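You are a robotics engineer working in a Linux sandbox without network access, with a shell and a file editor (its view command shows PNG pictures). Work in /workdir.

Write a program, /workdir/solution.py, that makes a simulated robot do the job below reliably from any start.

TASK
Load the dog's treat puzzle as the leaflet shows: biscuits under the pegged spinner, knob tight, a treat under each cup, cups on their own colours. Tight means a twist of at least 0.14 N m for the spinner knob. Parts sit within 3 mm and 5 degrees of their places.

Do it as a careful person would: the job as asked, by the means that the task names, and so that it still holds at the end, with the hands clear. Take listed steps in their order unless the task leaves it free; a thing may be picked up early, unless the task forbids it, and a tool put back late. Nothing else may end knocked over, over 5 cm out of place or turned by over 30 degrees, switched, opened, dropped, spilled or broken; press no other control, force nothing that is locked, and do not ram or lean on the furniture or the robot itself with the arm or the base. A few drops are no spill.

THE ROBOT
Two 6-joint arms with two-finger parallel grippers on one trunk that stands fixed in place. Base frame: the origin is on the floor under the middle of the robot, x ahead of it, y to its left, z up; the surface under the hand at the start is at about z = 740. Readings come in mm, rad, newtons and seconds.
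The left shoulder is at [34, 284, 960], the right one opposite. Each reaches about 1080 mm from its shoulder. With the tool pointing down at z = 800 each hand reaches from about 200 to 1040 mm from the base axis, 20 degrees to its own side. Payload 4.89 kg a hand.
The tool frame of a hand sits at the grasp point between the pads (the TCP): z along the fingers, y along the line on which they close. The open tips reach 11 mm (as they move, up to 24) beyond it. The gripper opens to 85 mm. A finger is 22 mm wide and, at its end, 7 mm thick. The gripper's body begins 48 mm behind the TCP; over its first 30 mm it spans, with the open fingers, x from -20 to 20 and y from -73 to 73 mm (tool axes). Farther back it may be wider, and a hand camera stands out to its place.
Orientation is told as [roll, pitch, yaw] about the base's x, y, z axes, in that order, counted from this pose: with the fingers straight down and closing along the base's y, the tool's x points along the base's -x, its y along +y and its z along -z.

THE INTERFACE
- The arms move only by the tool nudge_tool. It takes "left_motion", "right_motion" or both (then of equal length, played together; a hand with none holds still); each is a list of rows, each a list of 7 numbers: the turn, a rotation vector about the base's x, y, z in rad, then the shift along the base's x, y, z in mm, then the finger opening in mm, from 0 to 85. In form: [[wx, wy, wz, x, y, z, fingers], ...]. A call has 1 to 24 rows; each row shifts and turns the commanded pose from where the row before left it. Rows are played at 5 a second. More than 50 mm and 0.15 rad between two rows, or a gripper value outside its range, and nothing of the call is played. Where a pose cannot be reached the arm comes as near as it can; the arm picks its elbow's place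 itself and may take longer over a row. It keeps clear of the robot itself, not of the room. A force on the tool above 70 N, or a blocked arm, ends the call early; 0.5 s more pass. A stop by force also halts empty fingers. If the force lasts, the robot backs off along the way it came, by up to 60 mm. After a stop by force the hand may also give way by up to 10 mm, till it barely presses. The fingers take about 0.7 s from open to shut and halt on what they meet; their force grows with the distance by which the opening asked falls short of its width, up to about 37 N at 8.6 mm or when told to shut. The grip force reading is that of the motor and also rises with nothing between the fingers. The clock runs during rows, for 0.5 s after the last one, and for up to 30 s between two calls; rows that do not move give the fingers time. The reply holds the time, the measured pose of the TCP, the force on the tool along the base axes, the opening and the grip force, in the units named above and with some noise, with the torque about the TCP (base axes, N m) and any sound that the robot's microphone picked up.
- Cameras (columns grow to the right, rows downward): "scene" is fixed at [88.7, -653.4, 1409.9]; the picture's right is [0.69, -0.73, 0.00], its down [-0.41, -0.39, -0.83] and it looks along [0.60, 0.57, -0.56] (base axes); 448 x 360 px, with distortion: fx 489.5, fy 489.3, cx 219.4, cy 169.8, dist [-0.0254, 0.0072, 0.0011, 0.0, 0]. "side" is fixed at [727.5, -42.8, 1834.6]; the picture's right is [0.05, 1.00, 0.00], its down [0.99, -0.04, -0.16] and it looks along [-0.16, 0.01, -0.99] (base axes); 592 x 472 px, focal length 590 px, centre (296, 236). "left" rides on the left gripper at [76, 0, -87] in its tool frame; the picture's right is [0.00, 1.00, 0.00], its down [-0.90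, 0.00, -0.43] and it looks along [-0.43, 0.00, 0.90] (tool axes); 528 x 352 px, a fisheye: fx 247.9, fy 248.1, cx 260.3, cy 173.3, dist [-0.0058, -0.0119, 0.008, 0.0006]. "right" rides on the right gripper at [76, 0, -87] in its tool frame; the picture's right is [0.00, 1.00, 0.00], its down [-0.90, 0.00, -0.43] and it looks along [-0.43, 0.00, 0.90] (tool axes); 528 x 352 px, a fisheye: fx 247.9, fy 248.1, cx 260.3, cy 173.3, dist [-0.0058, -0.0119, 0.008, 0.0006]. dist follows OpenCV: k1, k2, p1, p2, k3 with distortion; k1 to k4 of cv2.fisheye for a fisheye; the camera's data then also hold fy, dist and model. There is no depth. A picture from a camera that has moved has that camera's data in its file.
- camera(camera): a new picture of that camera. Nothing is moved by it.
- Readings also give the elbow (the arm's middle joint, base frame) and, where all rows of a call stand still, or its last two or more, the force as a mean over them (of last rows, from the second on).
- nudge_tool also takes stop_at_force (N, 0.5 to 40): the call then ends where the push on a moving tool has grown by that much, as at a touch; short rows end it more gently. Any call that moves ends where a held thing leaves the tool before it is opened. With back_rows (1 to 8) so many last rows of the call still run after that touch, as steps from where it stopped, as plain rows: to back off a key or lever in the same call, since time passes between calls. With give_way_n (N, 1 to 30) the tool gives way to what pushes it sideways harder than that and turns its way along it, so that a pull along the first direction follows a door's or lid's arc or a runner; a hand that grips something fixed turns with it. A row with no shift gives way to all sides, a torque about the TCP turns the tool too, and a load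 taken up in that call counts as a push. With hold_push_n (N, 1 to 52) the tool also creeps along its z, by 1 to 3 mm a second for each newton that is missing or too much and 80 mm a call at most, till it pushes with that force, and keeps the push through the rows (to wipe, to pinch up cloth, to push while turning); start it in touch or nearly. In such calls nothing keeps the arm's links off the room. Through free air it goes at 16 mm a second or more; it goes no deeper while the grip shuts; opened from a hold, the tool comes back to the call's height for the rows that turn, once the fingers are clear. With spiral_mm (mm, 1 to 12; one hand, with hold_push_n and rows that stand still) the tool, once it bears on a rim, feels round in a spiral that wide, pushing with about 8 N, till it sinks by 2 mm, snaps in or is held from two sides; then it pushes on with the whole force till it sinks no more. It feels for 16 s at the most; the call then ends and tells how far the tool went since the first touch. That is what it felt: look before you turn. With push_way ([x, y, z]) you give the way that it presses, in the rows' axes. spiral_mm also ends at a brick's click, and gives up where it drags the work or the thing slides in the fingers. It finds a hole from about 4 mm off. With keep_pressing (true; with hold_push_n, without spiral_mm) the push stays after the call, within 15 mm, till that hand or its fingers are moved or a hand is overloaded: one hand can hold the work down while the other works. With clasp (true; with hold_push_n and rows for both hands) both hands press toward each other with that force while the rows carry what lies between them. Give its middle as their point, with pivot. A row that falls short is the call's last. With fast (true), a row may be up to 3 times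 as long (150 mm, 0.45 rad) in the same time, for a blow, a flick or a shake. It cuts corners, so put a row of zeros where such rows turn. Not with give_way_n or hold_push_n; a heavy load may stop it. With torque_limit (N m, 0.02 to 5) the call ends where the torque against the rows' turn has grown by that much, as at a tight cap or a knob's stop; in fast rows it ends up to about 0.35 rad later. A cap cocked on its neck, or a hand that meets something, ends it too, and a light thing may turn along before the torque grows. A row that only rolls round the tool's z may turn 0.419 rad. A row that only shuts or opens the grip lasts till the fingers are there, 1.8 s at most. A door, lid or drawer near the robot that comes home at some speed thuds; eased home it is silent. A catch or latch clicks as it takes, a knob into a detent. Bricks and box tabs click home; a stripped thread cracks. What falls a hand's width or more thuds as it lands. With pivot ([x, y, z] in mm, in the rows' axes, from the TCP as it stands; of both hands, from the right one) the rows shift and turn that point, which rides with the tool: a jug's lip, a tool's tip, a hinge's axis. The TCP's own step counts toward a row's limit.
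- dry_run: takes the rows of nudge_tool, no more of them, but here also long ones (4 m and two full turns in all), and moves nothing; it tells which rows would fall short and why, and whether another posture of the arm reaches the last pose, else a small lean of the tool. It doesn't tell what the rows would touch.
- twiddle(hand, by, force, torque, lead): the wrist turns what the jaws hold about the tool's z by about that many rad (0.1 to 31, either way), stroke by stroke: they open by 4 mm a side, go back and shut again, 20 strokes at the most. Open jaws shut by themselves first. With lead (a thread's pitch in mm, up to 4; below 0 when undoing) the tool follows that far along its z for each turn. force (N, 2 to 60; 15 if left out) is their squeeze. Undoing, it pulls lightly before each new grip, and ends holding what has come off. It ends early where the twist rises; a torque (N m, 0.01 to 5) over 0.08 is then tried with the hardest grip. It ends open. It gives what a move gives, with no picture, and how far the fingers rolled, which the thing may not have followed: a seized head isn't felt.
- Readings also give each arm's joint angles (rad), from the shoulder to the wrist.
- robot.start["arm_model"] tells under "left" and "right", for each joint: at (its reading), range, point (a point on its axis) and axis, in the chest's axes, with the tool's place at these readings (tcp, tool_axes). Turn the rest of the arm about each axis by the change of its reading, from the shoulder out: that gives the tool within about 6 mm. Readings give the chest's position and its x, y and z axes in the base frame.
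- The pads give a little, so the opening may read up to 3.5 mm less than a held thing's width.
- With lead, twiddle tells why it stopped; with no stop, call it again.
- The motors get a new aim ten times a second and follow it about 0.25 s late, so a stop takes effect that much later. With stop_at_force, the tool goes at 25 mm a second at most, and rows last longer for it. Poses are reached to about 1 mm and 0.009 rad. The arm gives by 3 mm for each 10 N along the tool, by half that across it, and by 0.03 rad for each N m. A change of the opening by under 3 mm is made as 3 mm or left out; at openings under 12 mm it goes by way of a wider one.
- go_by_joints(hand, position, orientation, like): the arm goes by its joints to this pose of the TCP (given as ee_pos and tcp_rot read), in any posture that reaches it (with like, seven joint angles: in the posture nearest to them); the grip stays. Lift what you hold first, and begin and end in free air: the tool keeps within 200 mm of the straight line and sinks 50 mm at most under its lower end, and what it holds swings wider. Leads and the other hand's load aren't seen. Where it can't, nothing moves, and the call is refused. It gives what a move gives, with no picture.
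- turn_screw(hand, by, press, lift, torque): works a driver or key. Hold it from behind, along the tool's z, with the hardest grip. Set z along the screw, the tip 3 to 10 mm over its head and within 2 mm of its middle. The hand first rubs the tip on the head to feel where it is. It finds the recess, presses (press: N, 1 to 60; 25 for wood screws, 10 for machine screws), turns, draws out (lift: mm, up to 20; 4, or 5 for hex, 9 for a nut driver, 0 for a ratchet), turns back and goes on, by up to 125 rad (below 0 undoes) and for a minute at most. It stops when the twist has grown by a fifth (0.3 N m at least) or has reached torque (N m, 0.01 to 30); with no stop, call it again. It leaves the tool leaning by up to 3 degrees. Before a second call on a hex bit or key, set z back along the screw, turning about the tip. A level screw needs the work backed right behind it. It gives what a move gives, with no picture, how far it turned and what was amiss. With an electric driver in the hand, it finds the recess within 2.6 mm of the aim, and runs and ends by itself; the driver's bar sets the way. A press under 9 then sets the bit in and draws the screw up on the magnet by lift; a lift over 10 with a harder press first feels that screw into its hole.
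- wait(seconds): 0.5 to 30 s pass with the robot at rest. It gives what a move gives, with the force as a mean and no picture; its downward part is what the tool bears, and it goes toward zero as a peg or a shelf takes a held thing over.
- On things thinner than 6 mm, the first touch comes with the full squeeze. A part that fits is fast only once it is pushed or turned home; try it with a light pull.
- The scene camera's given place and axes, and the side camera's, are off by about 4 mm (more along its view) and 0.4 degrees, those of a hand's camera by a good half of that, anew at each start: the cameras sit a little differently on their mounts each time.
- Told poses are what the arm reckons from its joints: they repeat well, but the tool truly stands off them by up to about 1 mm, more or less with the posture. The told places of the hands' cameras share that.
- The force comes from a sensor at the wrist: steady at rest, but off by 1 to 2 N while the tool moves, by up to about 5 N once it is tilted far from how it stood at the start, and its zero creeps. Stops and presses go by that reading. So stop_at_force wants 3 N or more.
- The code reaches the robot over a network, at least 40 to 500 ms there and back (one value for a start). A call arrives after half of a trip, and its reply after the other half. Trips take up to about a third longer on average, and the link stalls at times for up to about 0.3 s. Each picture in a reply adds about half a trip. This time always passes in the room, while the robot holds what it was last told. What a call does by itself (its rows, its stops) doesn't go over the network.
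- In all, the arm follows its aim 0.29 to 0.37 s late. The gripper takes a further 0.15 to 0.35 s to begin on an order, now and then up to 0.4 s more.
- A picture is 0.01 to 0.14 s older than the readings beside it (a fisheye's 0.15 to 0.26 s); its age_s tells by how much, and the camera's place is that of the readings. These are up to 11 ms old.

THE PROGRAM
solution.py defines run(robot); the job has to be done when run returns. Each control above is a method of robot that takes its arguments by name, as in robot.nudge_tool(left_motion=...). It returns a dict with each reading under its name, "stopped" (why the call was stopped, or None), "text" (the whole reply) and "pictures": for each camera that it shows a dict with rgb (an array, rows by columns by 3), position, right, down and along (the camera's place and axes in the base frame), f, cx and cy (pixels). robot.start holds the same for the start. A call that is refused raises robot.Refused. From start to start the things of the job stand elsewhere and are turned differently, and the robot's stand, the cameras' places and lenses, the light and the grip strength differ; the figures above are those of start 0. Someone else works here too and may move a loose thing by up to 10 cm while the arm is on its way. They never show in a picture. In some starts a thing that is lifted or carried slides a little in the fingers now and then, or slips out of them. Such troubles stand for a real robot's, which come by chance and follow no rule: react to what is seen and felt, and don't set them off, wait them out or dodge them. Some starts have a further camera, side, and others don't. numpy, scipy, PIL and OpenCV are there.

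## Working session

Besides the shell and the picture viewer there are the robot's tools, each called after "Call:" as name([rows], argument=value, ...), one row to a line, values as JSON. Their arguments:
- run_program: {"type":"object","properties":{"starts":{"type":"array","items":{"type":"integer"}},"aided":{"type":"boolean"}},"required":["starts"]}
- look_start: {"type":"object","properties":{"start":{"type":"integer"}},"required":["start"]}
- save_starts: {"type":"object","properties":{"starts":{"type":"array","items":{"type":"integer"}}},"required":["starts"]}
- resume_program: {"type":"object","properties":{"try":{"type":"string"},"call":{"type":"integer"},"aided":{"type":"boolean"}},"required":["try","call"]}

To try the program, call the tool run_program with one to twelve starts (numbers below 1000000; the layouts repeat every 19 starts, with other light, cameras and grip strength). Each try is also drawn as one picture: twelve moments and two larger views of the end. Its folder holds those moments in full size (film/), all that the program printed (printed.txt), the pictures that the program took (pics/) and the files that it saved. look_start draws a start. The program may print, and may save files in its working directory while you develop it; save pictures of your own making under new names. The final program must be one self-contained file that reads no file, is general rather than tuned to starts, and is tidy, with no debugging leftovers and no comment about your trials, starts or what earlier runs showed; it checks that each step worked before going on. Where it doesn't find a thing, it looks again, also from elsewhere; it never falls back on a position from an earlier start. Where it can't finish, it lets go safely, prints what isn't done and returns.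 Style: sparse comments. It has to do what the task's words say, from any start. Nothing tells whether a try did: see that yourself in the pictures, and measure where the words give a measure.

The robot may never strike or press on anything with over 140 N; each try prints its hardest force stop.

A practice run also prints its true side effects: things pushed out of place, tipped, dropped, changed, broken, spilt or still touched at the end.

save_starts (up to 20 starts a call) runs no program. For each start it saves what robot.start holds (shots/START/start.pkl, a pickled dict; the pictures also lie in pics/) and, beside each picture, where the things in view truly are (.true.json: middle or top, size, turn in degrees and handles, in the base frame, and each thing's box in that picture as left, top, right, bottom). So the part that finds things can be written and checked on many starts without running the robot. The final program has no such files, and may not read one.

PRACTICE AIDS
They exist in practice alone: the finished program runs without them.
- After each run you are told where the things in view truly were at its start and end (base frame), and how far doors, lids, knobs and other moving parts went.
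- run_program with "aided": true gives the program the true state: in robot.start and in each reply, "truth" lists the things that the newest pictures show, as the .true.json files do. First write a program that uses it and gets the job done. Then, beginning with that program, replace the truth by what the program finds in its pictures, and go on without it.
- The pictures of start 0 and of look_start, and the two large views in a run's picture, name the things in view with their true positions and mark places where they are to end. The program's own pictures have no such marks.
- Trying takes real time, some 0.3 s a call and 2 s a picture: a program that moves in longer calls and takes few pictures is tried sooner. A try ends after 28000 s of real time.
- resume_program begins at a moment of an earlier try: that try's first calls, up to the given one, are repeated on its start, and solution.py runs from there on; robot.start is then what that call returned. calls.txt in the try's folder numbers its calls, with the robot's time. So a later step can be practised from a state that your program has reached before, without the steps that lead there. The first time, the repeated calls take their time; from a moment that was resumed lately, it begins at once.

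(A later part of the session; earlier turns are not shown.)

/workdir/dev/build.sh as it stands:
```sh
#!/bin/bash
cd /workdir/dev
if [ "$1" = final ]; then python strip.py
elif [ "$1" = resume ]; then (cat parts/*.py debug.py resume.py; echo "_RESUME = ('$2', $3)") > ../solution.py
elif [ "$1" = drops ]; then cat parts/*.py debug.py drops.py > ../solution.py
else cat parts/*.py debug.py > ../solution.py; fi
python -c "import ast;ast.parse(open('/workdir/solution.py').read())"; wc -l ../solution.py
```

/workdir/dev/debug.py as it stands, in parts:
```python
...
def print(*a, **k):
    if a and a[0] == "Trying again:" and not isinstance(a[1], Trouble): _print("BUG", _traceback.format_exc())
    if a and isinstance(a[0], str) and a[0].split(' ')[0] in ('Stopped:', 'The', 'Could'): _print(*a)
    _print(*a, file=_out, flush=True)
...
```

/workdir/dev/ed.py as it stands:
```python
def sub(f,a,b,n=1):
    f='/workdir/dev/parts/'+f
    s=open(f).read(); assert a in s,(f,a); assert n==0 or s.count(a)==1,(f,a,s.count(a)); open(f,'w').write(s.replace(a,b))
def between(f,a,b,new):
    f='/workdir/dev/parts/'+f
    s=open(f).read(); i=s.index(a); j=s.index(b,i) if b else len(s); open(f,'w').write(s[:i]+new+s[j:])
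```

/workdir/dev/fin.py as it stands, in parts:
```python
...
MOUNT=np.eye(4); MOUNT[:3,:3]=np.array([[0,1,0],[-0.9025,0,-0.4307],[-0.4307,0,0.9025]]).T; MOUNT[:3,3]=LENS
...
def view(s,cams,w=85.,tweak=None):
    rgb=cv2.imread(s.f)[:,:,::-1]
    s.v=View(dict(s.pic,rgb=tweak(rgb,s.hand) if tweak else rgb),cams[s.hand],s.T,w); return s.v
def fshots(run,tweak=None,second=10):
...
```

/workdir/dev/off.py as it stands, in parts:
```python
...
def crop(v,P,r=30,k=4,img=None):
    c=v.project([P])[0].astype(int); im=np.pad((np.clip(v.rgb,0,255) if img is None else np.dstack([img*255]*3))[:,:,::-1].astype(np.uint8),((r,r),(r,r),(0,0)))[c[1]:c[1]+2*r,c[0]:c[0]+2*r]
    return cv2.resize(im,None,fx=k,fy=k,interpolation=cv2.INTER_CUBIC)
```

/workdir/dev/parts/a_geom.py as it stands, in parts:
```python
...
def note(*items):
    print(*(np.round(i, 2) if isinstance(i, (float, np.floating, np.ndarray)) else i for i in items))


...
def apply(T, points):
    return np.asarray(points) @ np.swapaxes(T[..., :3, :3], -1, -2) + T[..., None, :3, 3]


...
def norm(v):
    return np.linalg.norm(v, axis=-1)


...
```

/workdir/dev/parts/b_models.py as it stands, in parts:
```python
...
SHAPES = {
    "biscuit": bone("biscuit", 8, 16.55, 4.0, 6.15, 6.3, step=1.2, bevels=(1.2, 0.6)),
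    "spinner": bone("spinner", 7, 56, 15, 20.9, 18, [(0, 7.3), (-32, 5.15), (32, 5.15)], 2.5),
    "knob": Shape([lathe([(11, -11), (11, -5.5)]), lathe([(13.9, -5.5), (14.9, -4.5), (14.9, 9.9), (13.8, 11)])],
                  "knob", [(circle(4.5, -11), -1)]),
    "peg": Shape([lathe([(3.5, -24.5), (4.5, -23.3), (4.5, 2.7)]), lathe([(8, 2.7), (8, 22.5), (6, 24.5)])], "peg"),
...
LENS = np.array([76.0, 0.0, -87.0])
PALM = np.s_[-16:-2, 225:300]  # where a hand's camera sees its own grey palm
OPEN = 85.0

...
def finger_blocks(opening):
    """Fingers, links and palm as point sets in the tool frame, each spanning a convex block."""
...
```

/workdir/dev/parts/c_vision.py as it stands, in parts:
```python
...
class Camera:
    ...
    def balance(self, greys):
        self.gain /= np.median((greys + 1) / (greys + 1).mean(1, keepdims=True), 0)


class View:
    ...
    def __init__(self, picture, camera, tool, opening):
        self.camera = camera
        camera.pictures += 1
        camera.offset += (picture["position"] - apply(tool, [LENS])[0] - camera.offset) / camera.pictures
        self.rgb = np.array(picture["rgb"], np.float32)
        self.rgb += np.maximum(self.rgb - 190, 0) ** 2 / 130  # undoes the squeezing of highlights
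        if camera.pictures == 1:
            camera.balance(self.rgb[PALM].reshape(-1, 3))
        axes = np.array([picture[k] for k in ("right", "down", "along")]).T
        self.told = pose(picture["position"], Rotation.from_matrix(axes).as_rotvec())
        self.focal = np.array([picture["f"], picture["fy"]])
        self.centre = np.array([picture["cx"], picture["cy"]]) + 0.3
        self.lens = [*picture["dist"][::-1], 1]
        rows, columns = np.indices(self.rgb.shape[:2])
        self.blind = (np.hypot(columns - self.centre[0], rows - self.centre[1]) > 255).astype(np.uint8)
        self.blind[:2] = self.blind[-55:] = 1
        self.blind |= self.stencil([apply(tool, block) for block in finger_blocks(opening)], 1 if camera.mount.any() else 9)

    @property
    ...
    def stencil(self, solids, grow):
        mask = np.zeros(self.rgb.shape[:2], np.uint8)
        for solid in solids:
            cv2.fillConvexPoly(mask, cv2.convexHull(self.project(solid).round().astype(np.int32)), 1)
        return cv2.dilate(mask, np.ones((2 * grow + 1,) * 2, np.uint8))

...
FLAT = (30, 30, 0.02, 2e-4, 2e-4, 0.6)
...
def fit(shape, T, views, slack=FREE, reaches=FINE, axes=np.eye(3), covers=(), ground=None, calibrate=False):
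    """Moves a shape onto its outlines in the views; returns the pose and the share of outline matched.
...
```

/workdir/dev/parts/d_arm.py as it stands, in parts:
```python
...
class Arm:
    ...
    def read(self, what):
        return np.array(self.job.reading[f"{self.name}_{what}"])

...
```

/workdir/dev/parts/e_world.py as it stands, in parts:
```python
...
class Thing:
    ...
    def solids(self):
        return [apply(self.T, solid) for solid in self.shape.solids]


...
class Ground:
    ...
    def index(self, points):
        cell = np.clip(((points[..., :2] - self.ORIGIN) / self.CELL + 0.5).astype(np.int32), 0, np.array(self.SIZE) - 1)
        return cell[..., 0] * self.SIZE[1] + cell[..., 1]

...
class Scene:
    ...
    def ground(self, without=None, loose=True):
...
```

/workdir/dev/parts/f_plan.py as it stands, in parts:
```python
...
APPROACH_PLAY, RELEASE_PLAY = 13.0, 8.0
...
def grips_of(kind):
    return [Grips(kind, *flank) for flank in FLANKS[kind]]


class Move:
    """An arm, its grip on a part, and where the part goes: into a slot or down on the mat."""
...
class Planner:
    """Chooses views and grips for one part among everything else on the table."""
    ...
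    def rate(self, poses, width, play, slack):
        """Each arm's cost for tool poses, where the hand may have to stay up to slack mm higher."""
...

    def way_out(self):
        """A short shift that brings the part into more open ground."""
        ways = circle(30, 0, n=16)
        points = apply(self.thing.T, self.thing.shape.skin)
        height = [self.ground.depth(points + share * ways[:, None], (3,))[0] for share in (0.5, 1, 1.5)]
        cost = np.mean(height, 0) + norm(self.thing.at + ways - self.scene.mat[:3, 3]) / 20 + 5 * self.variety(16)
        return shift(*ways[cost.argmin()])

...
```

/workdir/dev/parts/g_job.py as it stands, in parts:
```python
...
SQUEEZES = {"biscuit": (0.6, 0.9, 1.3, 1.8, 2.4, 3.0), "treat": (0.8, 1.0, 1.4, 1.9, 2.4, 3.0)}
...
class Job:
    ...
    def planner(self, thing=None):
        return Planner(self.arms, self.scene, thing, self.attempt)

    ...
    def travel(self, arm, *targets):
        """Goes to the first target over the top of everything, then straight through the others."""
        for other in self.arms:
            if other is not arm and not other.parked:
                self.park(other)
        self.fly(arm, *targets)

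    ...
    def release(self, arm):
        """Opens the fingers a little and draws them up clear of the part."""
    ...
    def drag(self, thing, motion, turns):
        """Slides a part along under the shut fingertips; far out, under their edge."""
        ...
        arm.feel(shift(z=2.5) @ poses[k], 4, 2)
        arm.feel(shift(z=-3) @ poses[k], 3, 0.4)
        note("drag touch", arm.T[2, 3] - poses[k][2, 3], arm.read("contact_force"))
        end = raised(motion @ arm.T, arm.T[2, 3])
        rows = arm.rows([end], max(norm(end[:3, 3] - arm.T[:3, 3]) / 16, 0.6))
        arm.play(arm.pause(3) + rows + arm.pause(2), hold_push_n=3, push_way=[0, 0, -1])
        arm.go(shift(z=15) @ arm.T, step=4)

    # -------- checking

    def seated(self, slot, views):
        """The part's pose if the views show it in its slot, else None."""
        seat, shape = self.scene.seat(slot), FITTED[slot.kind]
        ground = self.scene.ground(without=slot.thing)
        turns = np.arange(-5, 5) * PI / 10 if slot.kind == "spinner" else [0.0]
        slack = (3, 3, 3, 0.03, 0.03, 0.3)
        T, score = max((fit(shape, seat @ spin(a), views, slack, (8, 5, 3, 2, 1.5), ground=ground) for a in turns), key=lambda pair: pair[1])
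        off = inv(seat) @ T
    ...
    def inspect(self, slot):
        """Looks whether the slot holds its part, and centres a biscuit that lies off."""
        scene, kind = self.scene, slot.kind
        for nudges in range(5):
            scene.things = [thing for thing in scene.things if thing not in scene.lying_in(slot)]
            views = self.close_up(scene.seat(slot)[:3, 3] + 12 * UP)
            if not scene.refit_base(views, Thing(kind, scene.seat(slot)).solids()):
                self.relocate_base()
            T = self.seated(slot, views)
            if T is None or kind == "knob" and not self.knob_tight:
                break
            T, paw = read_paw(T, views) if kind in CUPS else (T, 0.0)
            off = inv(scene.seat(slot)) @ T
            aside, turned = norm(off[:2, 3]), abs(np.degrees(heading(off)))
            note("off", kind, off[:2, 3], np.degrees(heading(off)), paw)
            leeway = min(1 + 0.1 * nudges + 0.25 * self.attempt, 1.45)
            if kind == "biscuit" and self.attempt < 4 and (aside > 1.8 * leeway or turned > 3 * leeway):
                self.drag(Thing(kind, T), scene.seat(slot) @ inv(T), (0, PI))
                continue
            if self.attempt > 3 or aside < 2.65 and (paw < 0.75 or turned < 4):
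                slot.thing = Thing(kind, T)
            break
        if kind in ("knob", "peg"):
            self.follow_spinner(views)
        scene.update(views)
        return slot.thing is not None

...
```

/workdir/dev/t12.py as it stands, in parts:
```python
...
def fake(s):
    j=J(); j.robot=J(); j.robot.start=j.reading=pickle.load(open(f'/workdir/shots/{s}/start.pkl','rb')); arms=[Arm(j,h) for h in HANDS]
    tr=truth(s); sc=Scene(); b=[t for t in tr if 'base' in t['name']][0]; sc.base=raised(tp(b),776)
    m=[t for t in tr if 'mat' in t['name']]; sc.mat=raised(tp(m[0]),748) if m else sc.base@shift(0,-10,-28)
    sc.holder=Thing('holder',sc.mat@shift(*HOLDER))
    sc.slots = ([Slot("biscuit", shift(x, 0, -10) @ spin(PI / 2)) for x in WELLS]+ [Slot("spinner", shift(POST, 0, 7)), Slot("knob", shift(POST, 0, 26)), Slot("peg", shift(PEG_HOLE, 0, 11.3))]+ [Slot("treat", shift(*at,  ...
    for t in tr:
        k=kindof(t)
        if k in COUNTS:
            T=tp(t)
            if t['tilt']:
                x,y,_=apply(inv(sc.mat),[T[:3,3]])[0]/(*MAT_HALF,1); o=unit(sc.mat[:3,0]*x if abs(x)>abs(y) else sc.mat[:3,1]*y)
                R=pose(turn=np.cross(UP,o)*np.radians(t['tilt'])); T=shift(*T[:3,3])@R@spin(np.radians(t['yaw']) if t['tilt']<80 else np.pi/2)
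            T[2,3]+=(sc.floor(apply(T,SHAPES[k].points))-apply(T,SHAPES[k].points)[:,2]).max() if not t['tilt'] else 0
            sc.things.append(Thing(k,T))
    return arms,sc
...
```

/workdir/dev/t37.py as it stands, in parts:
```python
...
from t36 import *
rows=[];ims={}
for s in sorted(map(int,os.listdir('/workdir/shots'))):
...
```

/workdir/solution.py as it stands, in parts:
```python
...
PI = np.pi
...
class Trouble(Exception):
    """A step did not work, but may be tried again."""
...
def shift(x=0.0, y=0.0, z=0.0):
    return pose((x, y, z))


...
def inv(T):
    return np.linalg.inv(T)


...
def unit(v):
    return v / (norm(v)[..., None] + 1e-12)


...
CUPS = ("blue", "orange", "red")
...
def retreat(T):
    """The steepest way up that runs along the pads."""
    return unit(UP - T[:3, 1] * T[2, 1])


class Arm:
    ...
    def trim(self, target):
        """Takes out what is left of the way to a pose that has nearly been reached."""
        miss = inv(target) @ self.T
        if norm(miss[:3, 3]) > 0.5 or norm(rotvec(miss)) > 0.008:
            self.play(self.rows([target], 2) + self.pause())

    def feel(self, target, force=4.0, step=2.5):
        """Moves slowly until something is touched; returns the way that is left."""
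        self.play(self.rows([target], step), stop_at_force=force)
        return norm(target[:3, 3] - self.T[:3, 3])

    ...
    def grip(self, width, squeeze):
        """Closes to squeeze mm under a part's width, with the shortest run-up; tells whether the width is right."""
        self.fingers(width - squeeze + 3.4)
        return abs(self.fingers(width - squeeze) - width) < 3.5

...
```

View /workdir/v/a.png

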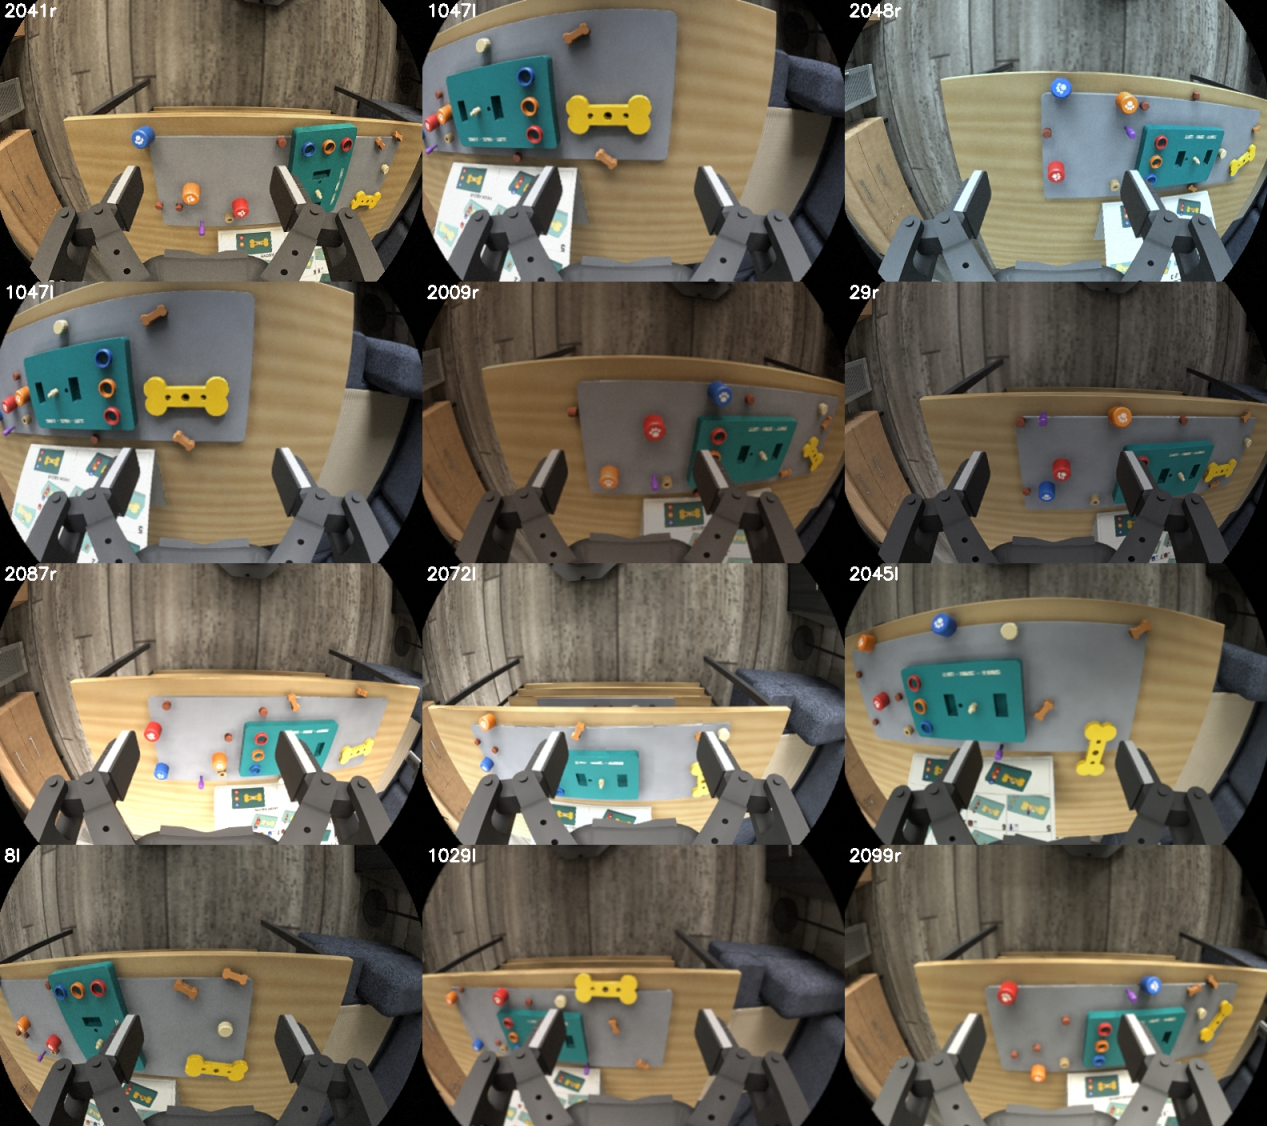

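```bash
cd /workdir/dev; cat > /tmp/e.py <<'EOF'
from ed import *
sub('c_vision.py','''        if camera.pictures == 1:
            camera.balance(self.rgb[PALM].reshape(-1, 3))
''','')
sub('b_models.py','''PALM = np.s_[-16:-2, 225:300]  # where a hand's camera sees its own grey palm
''','')
sub('c_vision.py','''        self.blind[:2] = self.blind[-55:] = 1
        self.blind |= self.stencil([apply(tool, block) for block in finger_blocks(opening)], 1 if camera.mount.any() else 9)
''','''        fingers = self.stencil([apply(tool, block) for block in finger_blocks(opening)], 1 if camera.mount.any() else 9)
        if camera.pictures == 1:  # the grey fingers give a first colour balance
            camera.balance(self.rgb[cv2.erode(fingers, np.ones((35, 35), np.uint8)) > self.blind])
        self.blind[:2] = self.blind[-55:] = 1
        self.blind |= fingers
''')
EOF
PYTHONPATH=. python /tmp/e.py; sed -i 's/^rows=\[\];ims={}/rows=[];ims={};PALM=np.s_[-16:-2,225:300]/' t37.py; python t37.py | head -7; python fin.py 029_start73 | grep -v seen
cat > t38.py <<'EOF'
"""Treats in their collars: offset and the collar's inner radius, from the inspection pictures of a final-build run."""
from fin import *
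import sys,off
off.note=lambda *a:None
ims=[]
for run in sys.argv[1:]:
    sc,out,cams,sv=fshots(run); res={}
    for a,b in zip(out[14:],out[15:]):
        if b.i-a.i!=2 or a.hand!=b.hand: continue
        for k,slot in enumerate(sc.slots[5:8]):
            seat=sc.seat(slot); C=[s.T@MOUNT for s in (a,b)]; mid=(C[0][:3,3]+C[1][:3,3])/2
            if abs((seat[:3,3]-mid)@C[0][:3,0])>8 or norm(seat[:3,3]-mid)>260 or k in res: continue
            vs=[view(s,cams) for s in (a,b)]
            B,qb=fit(sc.base_shape,sc.base,vs,(30,30,.5)+FLAT[3:],(8,4,2,1.5),covers=Thing('treat',seat).solids()); seat=B@slot.local
            T,q=fit(SHAPES['treat'],seat,vs,FLAT,(5,3,2,1.5),ground=sc.ground(loose=False))
            if q>.5 and qb>.5:
                res[k]=(T[:2,3]-seat[:2,3]).round(1),round(norm(T[:2,3]-seat[:2,3]),1)
                if res[k][1]>1.8: ims+=[crop(v,seat[:3,3],28,4) for v in vs]
    print(run,[(k,v[0].tolist(),float(v[1])) for k,v in res.items()],flush=True)
if ims: cv2.imwrite(f'/workdir/v/{sys.argv[1]}.png',np.vstack([np.hstack((ims+[0*ims[0]]*6)[i:i+6]) for i in range(0,len(ims),6)]))
EOF
python t38.py 029_start77 029_start72 029_start75 029_start71 029_start76 > /tmp/o1 2>&1 & python t38.py 029_start69 029_start70 029_start74 029_start78 029_start79 029_start80 > /tmp/o2 2>&1; wait; cat /tmp/o1 /tmp/o2
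```

```text
396 cast residual bright grain sharp
[[0.0, 0.001, 79.008, 0.004, 1.656], [0.003, 0.003, 86.921, 0.004, 1.702], [0.005, 0.007, 97.773, 0.005, 1.814], [0.018, 0.015, 120.901, 0.013, 2.258], [0.042, 0.028, 158.65, 0.029, 2.771], [0.061, 0.045, 177.169, 0.034, 2.886], [0.08, 0.072, 189.253, 0.045, 3.028]]
(2041, 'r') [0.08, 0.041, 118.137, 0.019, 2.611]
(1047, 'l') [0.073, 0.072, 106.552, 0.013, 2.093]
(2048, 'r') [0.071, 0.024, 137.721, 0.025, 2.65]
(1047, 'l') [0.073, 0.072, 106.552, 0.013, 2.093]
(2009, 'r') [0.039, 0.017, 79.008, 0.014, 1.963]
leaflet 0.67 [0.44 0.94 0.  ] 0.01
leaflet 0.7 [0.24 1.94 0.01] -0.05
{'right': 0.9, 'left': 0.83} [array([1.05, 0.98, 0.97], dtype=float32), array([0.8 , 1.06, 1.29], dtype=float32)] [788.46   8.61 776.  ]
11
029_start77 [(0, [-0.8, 1.0], 1.3), (1, [-1.8, -1.4], 2.3), (2, [-2.7, 0.3], 2.7)]
029_start72 [(0, [0.3, -0.5], 0.6), (1, [-2.5, -0.2], 2.5), (2, [-1.7, -1.2], 2.1)]
029_start75 [(0, [-1.5, 1.1], 1.8), (1, [0.6, -0.5], 0.7), (2, [0.0, 0.2], 0.2)]
029_start71 [(0, [-0.0, 1.0], 1.0), (1, [-1.7, -1.2], 2.1), (2, [0.2, -0.2], 0.3)]
029_start76 [(0, [-1.4, 0.3], 1.5), (1, [-1.6, -1.4], 2.1), (2, [-1.1, 1.2], 1.6)]
029_start69 [(0, [0.4, -0.2], 0.4), (2, [-0.4, -0.1], 0.4)]
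029_start70 [(0, [-1.5, -1.1], 1.9), (1, [0.1, 1.3], 1.3), (2, [0.4, -0.5], 0.6)]
029_start74 [(0, [1.5, 0.7], 1.6), (1, [-0.2, -0.9], 0.9), (2, [-0.1, -1.2], 1.2)]
029_start78 [(0, [0.5, 0.9], 1.0), (1, [-1.2, -0.7], 1.4), (2, [-0.1, -1.7], 1.7)]
029_start79 [(0, [1.3, -0.4], 1.3), (1, [-0.8, -0.6], 1.0), (2, [0.8, -0.1], 0.8)]
029_start80 [(0, [0.5, -0.1], 0.5), (2, [0.2, -2.0], 2.1), (1, [-0.1, 0.2], 0.3)]
```

View /workdir/v/029_start77.png

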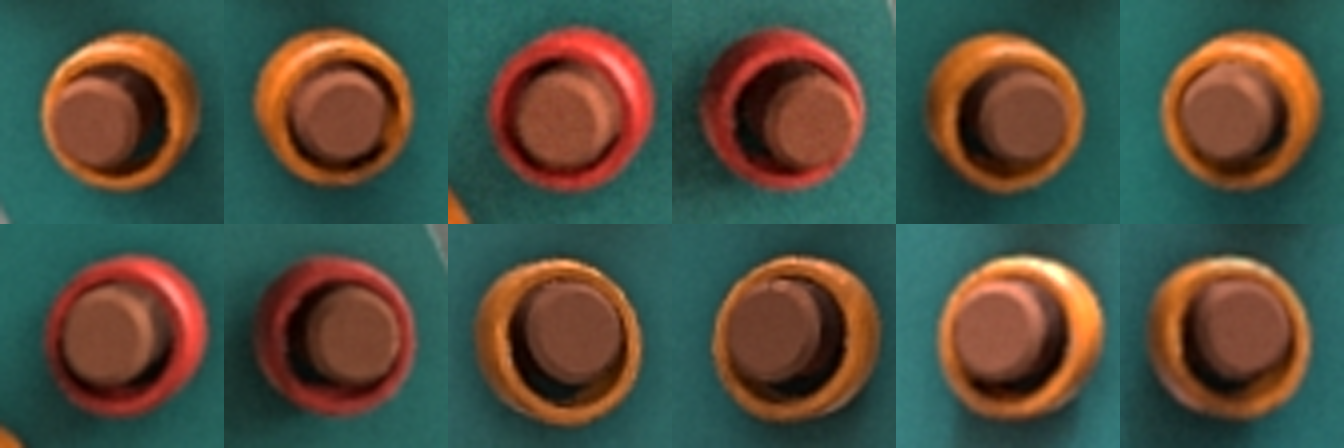

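```bash
cd /workdir; grep -B14 -A3 -m2 'off treat' runs/020_start25/notes.txt | cut -c1-140 | head -40; cat > dev/t39.py <<'EOF'
import re,glob,numpy as np,pickle,sys
from scipy.spatial.transform import Rotation
np.set_printoptions(precision=1,suppress=True,linewidth=200)
num=lambda s: np.array([float(x) for x in re.findall(r'-?\d+\.?\d*',s)])
R=[]
for r in sorted(glob.glob('/workdir/runs/'+sys.argv[1]+'_*')):
    L=open(r+'/notes.txt').read().split('\n')
    for i,l in enumerate(L):
        if not l.startswith('off treat'): continue
        back=L[max(i-22,0):i][::-1]; g=lambda p:next((x for x in back if x.startswith(p)),None)
        if not(g('ease treat') and g('move treat') and g('hold treat')): continue
        j=back.index(g('ease treat')); b2=[x for x in back[:j] if x.startswith('base')]
        if len(b2)!=1: continue
        off=num(l)[:2]; ease=num(g('ease treat')); db=num(b2[0]); hold=num(g('hold treat')); mv=num(g('move treat')); wide=num(g('wide treat'))
        st,log=None,None
        yaw=-np.pi/2 if 'y90' not in L[0].split(';')[0] else np.pi/2
        Rb=np.array([[np.cos(yaw),-np.sin(yaw)],[np.sin(yaw),np.cos(yaw)]])
        dbase=Rb@(db[1:3]+np.radians(db[4])*np.array([0,98]))
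        o=Rb@off; rest=o-ease[:2]+dbase
        R.append([*o,*ease[:2],*dbase,*rest])
        if np.linalg.norm(o)>1.6: print(r[-2:],g('move treat').split()[2][0],'off',o,'ease',ease[:3],'dbase',dbase,'rest',rest,'hold',hold[:4],'wide',wide[1:6],'grip',mv[2:])
R=np.array(R); np.set_printoptions(precision=2); print(len(R),'mean',R.mean(0),'sd',R.std(0)); print(np.percentile(np.linalg.norm(R[:,:2],axis=1),[50,90,100]))
EOF
python dev/t39.py '02[02]'
```

```text
  [pic 51 call 173 right] 
pregrasp treat 0.89 [-0.49 -0.4  -0.  ] 0.01
grip treat 0.8 19.8 [-0.65  0.22  0.29] 0.6
  [pic 52 call 180 right] treat [658, -88, 778] y114 t0
along treat 0.0 0.95 0.0
  [pic 53 call 182 right] treat [826, 38, 814] y105 t0
hold treat 0.97 [ 0.01  0.02 -0.03] [ 0. -0. -0.] 0.1
wide treat 0.98 [ 0.04  0.01 -0.06] [ 0.01 -0.37 -0.04]
base 0.88 [ 0.03 -0.29 -0.12] -0.12
ease treat [ 0.15 -0.21  0.07] [ 0.3  0.3 -0.3] 0.1
  [pic 54 call 189 right] treat [845, -32, 784] y105 t0
  [pic 55 call 191 right] 
base 0.89 [ 0.04 -0.85 -0.16] 0.22
seated treat 0.96 [1.59 0.85 0.27] [0.36 0.08 5.74]
off treat [1.59 0.88] 19.67 0.0
  [pic 56 call 193 right] 
  [pic 57 call 195 right] 
  seen treat [ 803.32 -242.72  756.57] 1.0 0.88
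--
  [pic 58 call 197 right] 
pregrasp treat 0.91 [-0.08 -0.27  0.  ] 0.4
grip treat 0.8 19.8 [-0.24  0.31  0.09] 0.7
  [pic 59 call 203 right] treat [805, -242, 778] y-42 t0
along treat 0.0 0.96 1.1
  [pic 60 call 205 right] orange [731, -158, 766] y77 t0; treat [816, 39, 815] y-24 t0
hold treat 0.94 [-0.32 -0.37 -0.  ] [ 0.01 -0.    0.  ] 1.1
wide treat 0.91 [-1.19 -0.29  1.26] [ 0.02  0.73 -0.01]
base 0.85 [0.21 0.85 0.42] -0.22
ease treat [ 0.11 -0.39 -0.54] [-0.3  0.2 -0.4] 0.1
  [pic 61 call 212 right] treat [787, -32, 784] y-20 t0
  [pic 62 call 214 right] 
base 0.87 [-0.36 -0.82 -0.43] 0.2
seated treat 0.83 [ 1.13 -1.24 -0.79] [0.5  0.06 8.15]
off treat [ 1.35 -1.29] 29.58 0.0
  [pic 63 call 216 right] 
  [pic 64 call 218 right] 
  seen treat [ 865.96 -293.02  756.41] 1.0 0.92
24 r off [-1.3  1.7] ease [0.6 1.2 0.2] dbase [-0.7  0.4] rest [-2.5  0.9] hold [ 1.  -0.  -0.1  0. ] wide [-0.2 -0.1  0.4  0.  -3. ] grip [-3.6  0.  24.1  0.1  0.  -1. ]
24 r off [-1.9  1.2] ease [ 0.3 -0.1 -0.2] dbase [0.1 0.1] rest [-2.2  1.3] hold [0.9 0.2 0.  0.1] wide [-0.4  0.3  1.3 -0.  -5.7] grip [ 0.   0.  24.3  0.   0.  -1. ]
25 r off [ 0.9 -1.6] ease [ 0.1 -0.2  0.1] dbase [-0.5 -0. ] rest [ 0.3 -1.4] hold [ 1.  0.  0. -0.] wide [ 0.   0.  -0.1  0.  -0.4] grip [ 0.   0.  24.3  0.   0.  -1. ]
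25 r off [-1.3 -1.4] ease [ 0.1 -0.4 -0.5] dbase [-0.5  0.4] rest [-1.9 -0.6] hold [ 0.9 -0.3 -0.4 -0. ] wide [-1.2 -0.3  1.3  0.   0.7] grip [ 0.   0.  24.3  0.   0.  -1. ]
27 r off [-0.5 -1.6] ease [-0.2 -0.1 -0.3] dbase [0.3 0.2] rest [-0.  -1.3] hold [ 0.9 -0.2  0.1  0.1] wide [-1.2  0.1  1.9 -0.  -1.3] grip [ 0.   0.  24.3  0.   0.  -1. ]
28 r off [-1.6  0.4] ease [-1.2 -0.3  0.1] dbase [-0.3  0.1] rest [-0.7  0.8] hold [ 0.9  0.1 -0.1  0. ] wide [-0.  -0.1  0.3  0.  -0.5] grip [ 0.   0.  24.3  0.   0.  -1. ]
42 r off [1.5 1.7] ease [-0.3  0.4  0.9] dbase [ 0.2 -0. ] rest [2.  1.2] hold [ 1.  -0.3  0.1  0.1] wide [-0.7  0.1  0.7 -0.  -1.1] grip [ 0.   0.  24.3  0.   0.  -1. ]
42 r off [ 1.9 -0.2] ease [ 0.6 -0.5  0.1] dbase [0.5 0.1] rest [1.8 0.3] hold [ 1.  -0.2  0.3  0.1] wide [ -1.6   0.3   3.4  -0.1 -10.5] grip [ 0.   0.  24.3  0.   0.  -1. ]
45 r off [-2.3 -0.2] ease [0.1 0.1 0.5] dbase [0.2 0. ] rest [-2.1 -0.3] hold [ 0.9 -0.3  0.5 -0. ] wide [-0.2  0.5 -0.1 -0.  -2.5] grip [ 0.   0.  24.3  0.   0.  -1. ]
45 r off [-1.6 -0.1] ease [-0.4 -0.3  0.2] dbase [0.4 0.1] rest [-0.8  0.3] hold [ 0.9 -0.5  0.1  0. ] wide [-0.5  0.2  0.2 -0.  -3.6] grip [ 0.   0.  24.3  0.   0.  -1. ]
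49 r off [-1.8 -0.8] ease [ 0.6 -0.8 -0.4] dbase [-0.3 -0.1] rest [-2.6 -0.1] hold [ 0.8 -1.   0.5 -0. ] wide [-1.4  0.5  0.9 -0.  -3.6] grip [ 0.   0.  24.3  0.   0.  -1. ]
49 r off [-0.2 -2.6] ease [0.  0.4 0.2] dbase [0.1 0.5] rest [-0.1 -2.6] hold [0.9 0.  0.3 0. ] wide [-1.8  0.4  3.6 -0.  -5.2] grip [ 0.   0.  24.3  0.   0.  -1. ]
52 r off [0.8 1.7] ease [0.  0.7 0.6] dbase [-0.  -0.2] rest [0.7 0.8] hold [ 1.   0.2 -0.2 -0. ] wide [ 0.6 -0.2 -0.6  0.  -2.8] grip [ 0.   0.  24.3  0.   0.  -1. ]
55 r off [-1.8 -1.2] ease [-0.7 -0.8 -0. ] dbase [-0.3  0.1] rest [-1.5 -0.4] hold [ 0.9 -0.6  0.1 -0. ] wide [ 0.   0.1 -0.8  0.  -4.6] grip [ 0.   0.  24.3  0.   0.  -1. ]
57 r off [-0.3  1.8] ease [0.4 0.3 0.1] dbase [ 0.4 -0.2] rest [-0.3  1.2] hold [ 0.9  0.  -0.1  0.1] wide [-0.6 -0.1  0.9  0.   0.3] grip [ 0.   0.  24.3  0.   0.  -1. ]
58 l off [ 1.7 -1.7] ease [-0.3 -0.6 -0.1] dbase [-0.5 -0.4] rest [ 1.5 -1.5] hold [ 0.9 -0.2  0.6 -0. ] wide [-0.3  0.6  0.1 -0.  -3.2] grip [-5.4  5.4 24.7  0.2 -0.2 -1. ]
61 r off [-0.2 -2.2] ease [-0.1  0.1  0.4] dbase [-0.2  0.3] rest [-0.4 -2. ] hold [ 0.9  0.2 -0.2  0.1] wide [-1.1 -0.3  1.9  0.  -5.7] grip [ -0.  -11.4  23.5   0.    0.3  -1. ]
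62 l off [0.3 2. ] ease [-0.2  0.1  0.8] dbase [0.3 0.1] rest [0.8 2. ] hold [ 0.9 -0.1  0.3  0. ] wide [-0.6  0.3  0.9  0.  -0.5] grip [-7.6  0.  25.   0.4  0.  -0.9]
64 r off [-2.   0.5] ease [-1.1 -0.1 -1. ] dbase [-0.2 -0.2] rest [-1.2  0.5] hold [ 0.7 -0.3 -0.3 -0. ] wide [ 0.1 -0.4 -0.7  0.  -0.7] grip [ 0.   0.  24.3  0.   0.  -1. ]
64 r off [ 0.2 -1.9] ease [-0.1 -0.1  0.2] dbase [-0.  -0.5] rest [ 0.2 -2.2] hold [0.8 0.4 0.3 0. ] wide [-0.1  0.4  1.1 -0.  -3.8] grip [ 0.   0.  22.8  0.   0.  -1. ]
68 r off [0.7 1.7] ease [ 0.1  0.6 -0.2] dbase [-0.2  0.1] rest [0.4 1.2] hold [ 0.9 -0.   0.1  0.1] wide [ 0.1  0.1  0.  -0.  -4.3] grip [ 0.   0.  24.3  0.   0.  -1. ]
62 mean [-0.34  0.04  0.01  0.11 -0.05  0.06 -0.4  -0.01] sd [0.92 1.07 0.42 0.42 0.3  0.29 1.   0.97]
[1.34 2.2  2.65]
```

```bash
cd /workdir/dev; cat > /tmp/e.py <<'EOF'
from ed import *
sub('f_plan.py','''    def way_out(self):''','''    def pinch(self, seat):
        """A grip on the part's place whose fingers close along the line on which the part lies off."""
        grips, way = grips_of(self.thing.kind)[0], unit((self.thing.at - seat[:3, 3]) * [1, 1, 0])
        poses = seat @ grips.poses
        cost = self.rate(poses, grips.width, APPROACH_PLAY, -0.8) + grips.cost[:, None] - 15 * (poses[..., :3, 1] @ way) ** 2
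        cost += np.reshape([arm.parked for arm in self.arms], (-1, 1, 1))
        a, row, k = np.unravel_index(cost.argmin(), cost.shape)
        if not np.isfinite(cost.min()):
            raise Trouble(f"no way to get at the {self.thing.kind}")
        return Move(cost.min(), self.arms[a], grips.width, grips.poses[row, k], seat)

    def way_out(self):''')
sub('g_job.py','''    # -------- checking
''','''    def centre(self, thing, seat):
        """Closes the fingers gently around a treat's place, which pushes the treat to the middle."""
        move = self.planner(thing).pinch(seat)
        arm, target = move.arm, seat @ move.grip
        arm.opening = move.width + APPROACH_PLAY
        self.travel(arm, shift(*20 * retreat(target)) @ target)
        if arm.feel(target, 4, 2) > 2:
            raise Trouble(f"the fingers met something beside the {thing.kind}")
        arm.trim(target)
        arm.grip(move.width, SQUEEZES[thing.kind][0])
        note("centre", move.grip[:3, 3], move.grip[:3, 2], arm.T[:3, 3] - target[:3, 3], arm.read("grip_width"), arm.read("grasp_force"))
        self.release(arm)

    # -------- checking
''')
sub('g_job.py','''"""Looks whether the slot holds its part, and centres a biscuit that lies off."""''','''"""Looks whether the slot holds its part, and centres food that lies off."""''')
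sub('g_job.py','''            if kind == "biscuit" and self.attempt < 4 and (aside > 1.8 * leeway or turned > 3 * leeway):
                self.drag(Thing(kind, T), scene.seat(slot) @ inv(T), (0, PI))
                continue
''','''            if kind == "biscuit" and self.attempt < 4 and (aside > 1.8 * leeway or turned > 3 * leeway):
                self.drag(Thing(kind, T), scene.seat(slot) @ inv(T), (0, PI))
                continue
            if kind == "treat" and self.attempt < 4 and aside > 1.7 * leeway:
                self.centre(Thing(kind, T), scene.seat(slot))
                continue
''')
EOF
PYTHONPATH=. python /tmp/e.py
python - <<'EOF'
s=open('t12.py').read()
if 'leaflet' not in s:
    s=s.replace("    sc.holder=Thing(","    sc.leaflet,sc.leaflet_half=sc.mat@shift(0,168,-8),215\n    sc.holder=Thing(")
    open('t12.py','w').write(s)
EOF
cat > t40.py <<'EOF'
from t12 import *
from collections import Counter
c=Counter(); t0=time.time(); rng=np.random.default_rng(0)
for s in range(19):
    arms,sc=fake(s); sc.things=[t for t in sc.things if t.kind in CUPS]; o=[]
    for slot in sc.slots[:8]:
        seat=sc.seat(slot)
        if slot.kind=='treat':
            for a in rng.uniform(0,PI,2):
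                th=Thing('treat',seat@shift(2*np.cos(a),2*np.sin(a)))
                try: m=Planner(arms,sc,th).pinch(seat); G=seat@m.grip; o.append(f"{m.arm.name[0]}{np.degrees(np.arccos(abs(G[:3,1]@unit(th.at-seat[:3,3])))):.0f}/l{np.degrees(np.arccos(min(-G[2,2],1))):.0f}")
                except Trouble: o.append('NONE')
        slot.thing=Thing(slot.kind,seat)
    print(s,*o,end=' | ')
print(time.time()-t0)
EOF
python t40.py; ./build.sh; sed -i 's/aside > 1.7 \* leeway/aside > (1.7 if nudges else 0.9) * leeway/' ../solution.py; grep -c 'if nudges else' ../solution.py
```

```text
0 NONE NONE NONE NONE NONE NONE | 1 NONE NONE NONE NONE NONE NONE | 2 NONE NONE NONE NONE NONE NONE | 3 NONE NONE NONE NONE NONE NONE | 4 NONE NONE NONE NONE NONE NONE | 5 NONE NONE NONE NONE NONE NONE | 6 NONE NONE NONE NONE NONE NONE | 7 NONE NONE NONE NONE NONE NONE | 8 NONE NONE NONE NONE NONE NONE | 9 NONE NONE NONE NONE NONE NONE | 10 NONE NONE NONE NONE NONE NONE | 11 NONE NONE NONE NONE NONE NONE | 12 NONE NONE NONE NONE NONE NONE | 13 NONE NONE NONE NONE NONE NONE | 14 NONE NONE NONE NONE NONE NONE | 15 NONE NONE NONE NONE NONE NONE | 16 NONE NONE NONE NONE NONE NONE | 17 NONE NONE NONE NONE NONE NONE | 18 NONE NONE NONE NONE NONE NONE | 54.802457094192505
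1634 ../solution.py
1
```

```bash
cd /workdir/dev; cat > /tmp/e.py <<'EOF'
from ed import *
between('f_plan.py','    def pinch(self, seat):','    def way_out(self):','''    def pinch(self, seat):
        """An arm and a tool pose over the part's place, closing along the line on which the part lies off."""
        grips, way = grips_of(self.thing.kind)[0], unit((self.thing.at - seat[:3, 3]) * [1, 1, 0])
        poses = shift(z=1) @ seat @ grips.poses
        cost = self.rate(poses, grips.width, APPROACH_PLAY, -0.8) + grips.cost[:, None] - 15 * (poses[..., :3, 1] @ way) ** 2
        cost += np.reshape([arm.parked for arm in self.arms], (-1, 1, 1))
        a, row, k = np.unravel_index(cost.argmin(), cost.shape)
        if not np.isfinite(cost.min()):
            raise Trouble(f"no way to get at the {self.thing.kind}")
        return self.arms[a], poses[row, k], grips.width

''')
sub('g_job.py','''        move = self.planner(thing).pinch(seat)
        arm, target = move.arm, seat @ move.grip
        arm.opening = move.width + APPROACH_PLAY
''','''        arm, target, width = self.planner(thing).pinch(seat)
        arm.opening = width + APPROACH_PLAY
''')
sub('g_job.py','''        arm.grip(move.width, SQUEEZES[thing.kind][0])
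        note("centre", move.grip[:3, 3], move.grip[:3, 2],''','''        arm.grip(width, SQUEEZES[thing.kind][0])
        note("centre", target[:3, 3] - seat[:3, 3], target[:3, 2],''')
EOF
PYTHONPATH=. python /tmp/e.py
sed -i 's/try: m=Planner(arms,sc,th).pinch(seat); G=seat@m.grip; o.append(f"{m.arm.name\[0\]}/try: arm,G,_=Planner(arms,sc,th).pinch(seat); o.append(f"{arm.name[0]}/' t40.py
python t40.py; ./build.sh; sed -i 's/aside > 1.7 \* leeway/aside > (1.7 if nudges else 0.9) * leeway/' ../solution.py; grep -c 'if nudges else' ../solution.py
```

```text
0 r5/l0 r4/l0 r7/l0 r3/l0 r4/l0 r1/l0 | 1 l11/l0 l4/l0 l7/l0 l3/l0 l3/l0 l0/l0 | 2 l4/l0 l6/l0 l4/l0 l2/l0 l5/l0 l8/l0 | 3 r6/l0 r1/l0 r5/l0 r7/l0 l1/l0 l4/l0 | 4 r6/l0 r6/l0 r1/l0 r3/l0 l3/l0 l3/l0 | 5 r4/l0 r5/l0 r6/l0 l5/l0 l5/l0 r4/l0 | 6 r3/l0 r5/l0 l3/l0 r4/l0 l2/l0 r2/l0 | 7 r2/l0 r1/l0 r5/l0 r5/l0 r4/l0 r8/l0 | 8 l0/l0 r0/l0 r7/l0 l2/l0 r8/l0 l4/l0 | 9 r1/l0 r3/l0 r6/l0 l7/l0 r3/l0 r6/l0 | 10 r2/l0 r6/l0 r1/l0 l1/l0 r6/l0 l1/l0 | 11 r6/l0 r5/l0 r6/l0 r4/l0 r7/l0 r2/l0 | 12 r4/l0 l7/l0 l0/l0 r2/l0 l7/l0 r1/l0 | 13 r6/l0 r8/l0 r1/l0 r0/l0 r5/l0 r6/l0 | 14 r0/l0 r3/l0 r7/l0 r3/l0 r6/l0 r4/l0 | 15 r2/l0 r6/l0 r3/l0 r5/l0 r3/l0 l7/l0 | 16 r3/l0 r5/l0 l5/l0 l2/l0 l4/l0 r3/l0 | 17 l6/l0 l1/l0 r3/l0 l8/l0 r5/l0 l3/l0 | 18 r7/l0 r3/l0 r6/l0 r5/l0 r6/l0 r3/l0 | 48.78831887245178
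1633 ../solution.py
1
```

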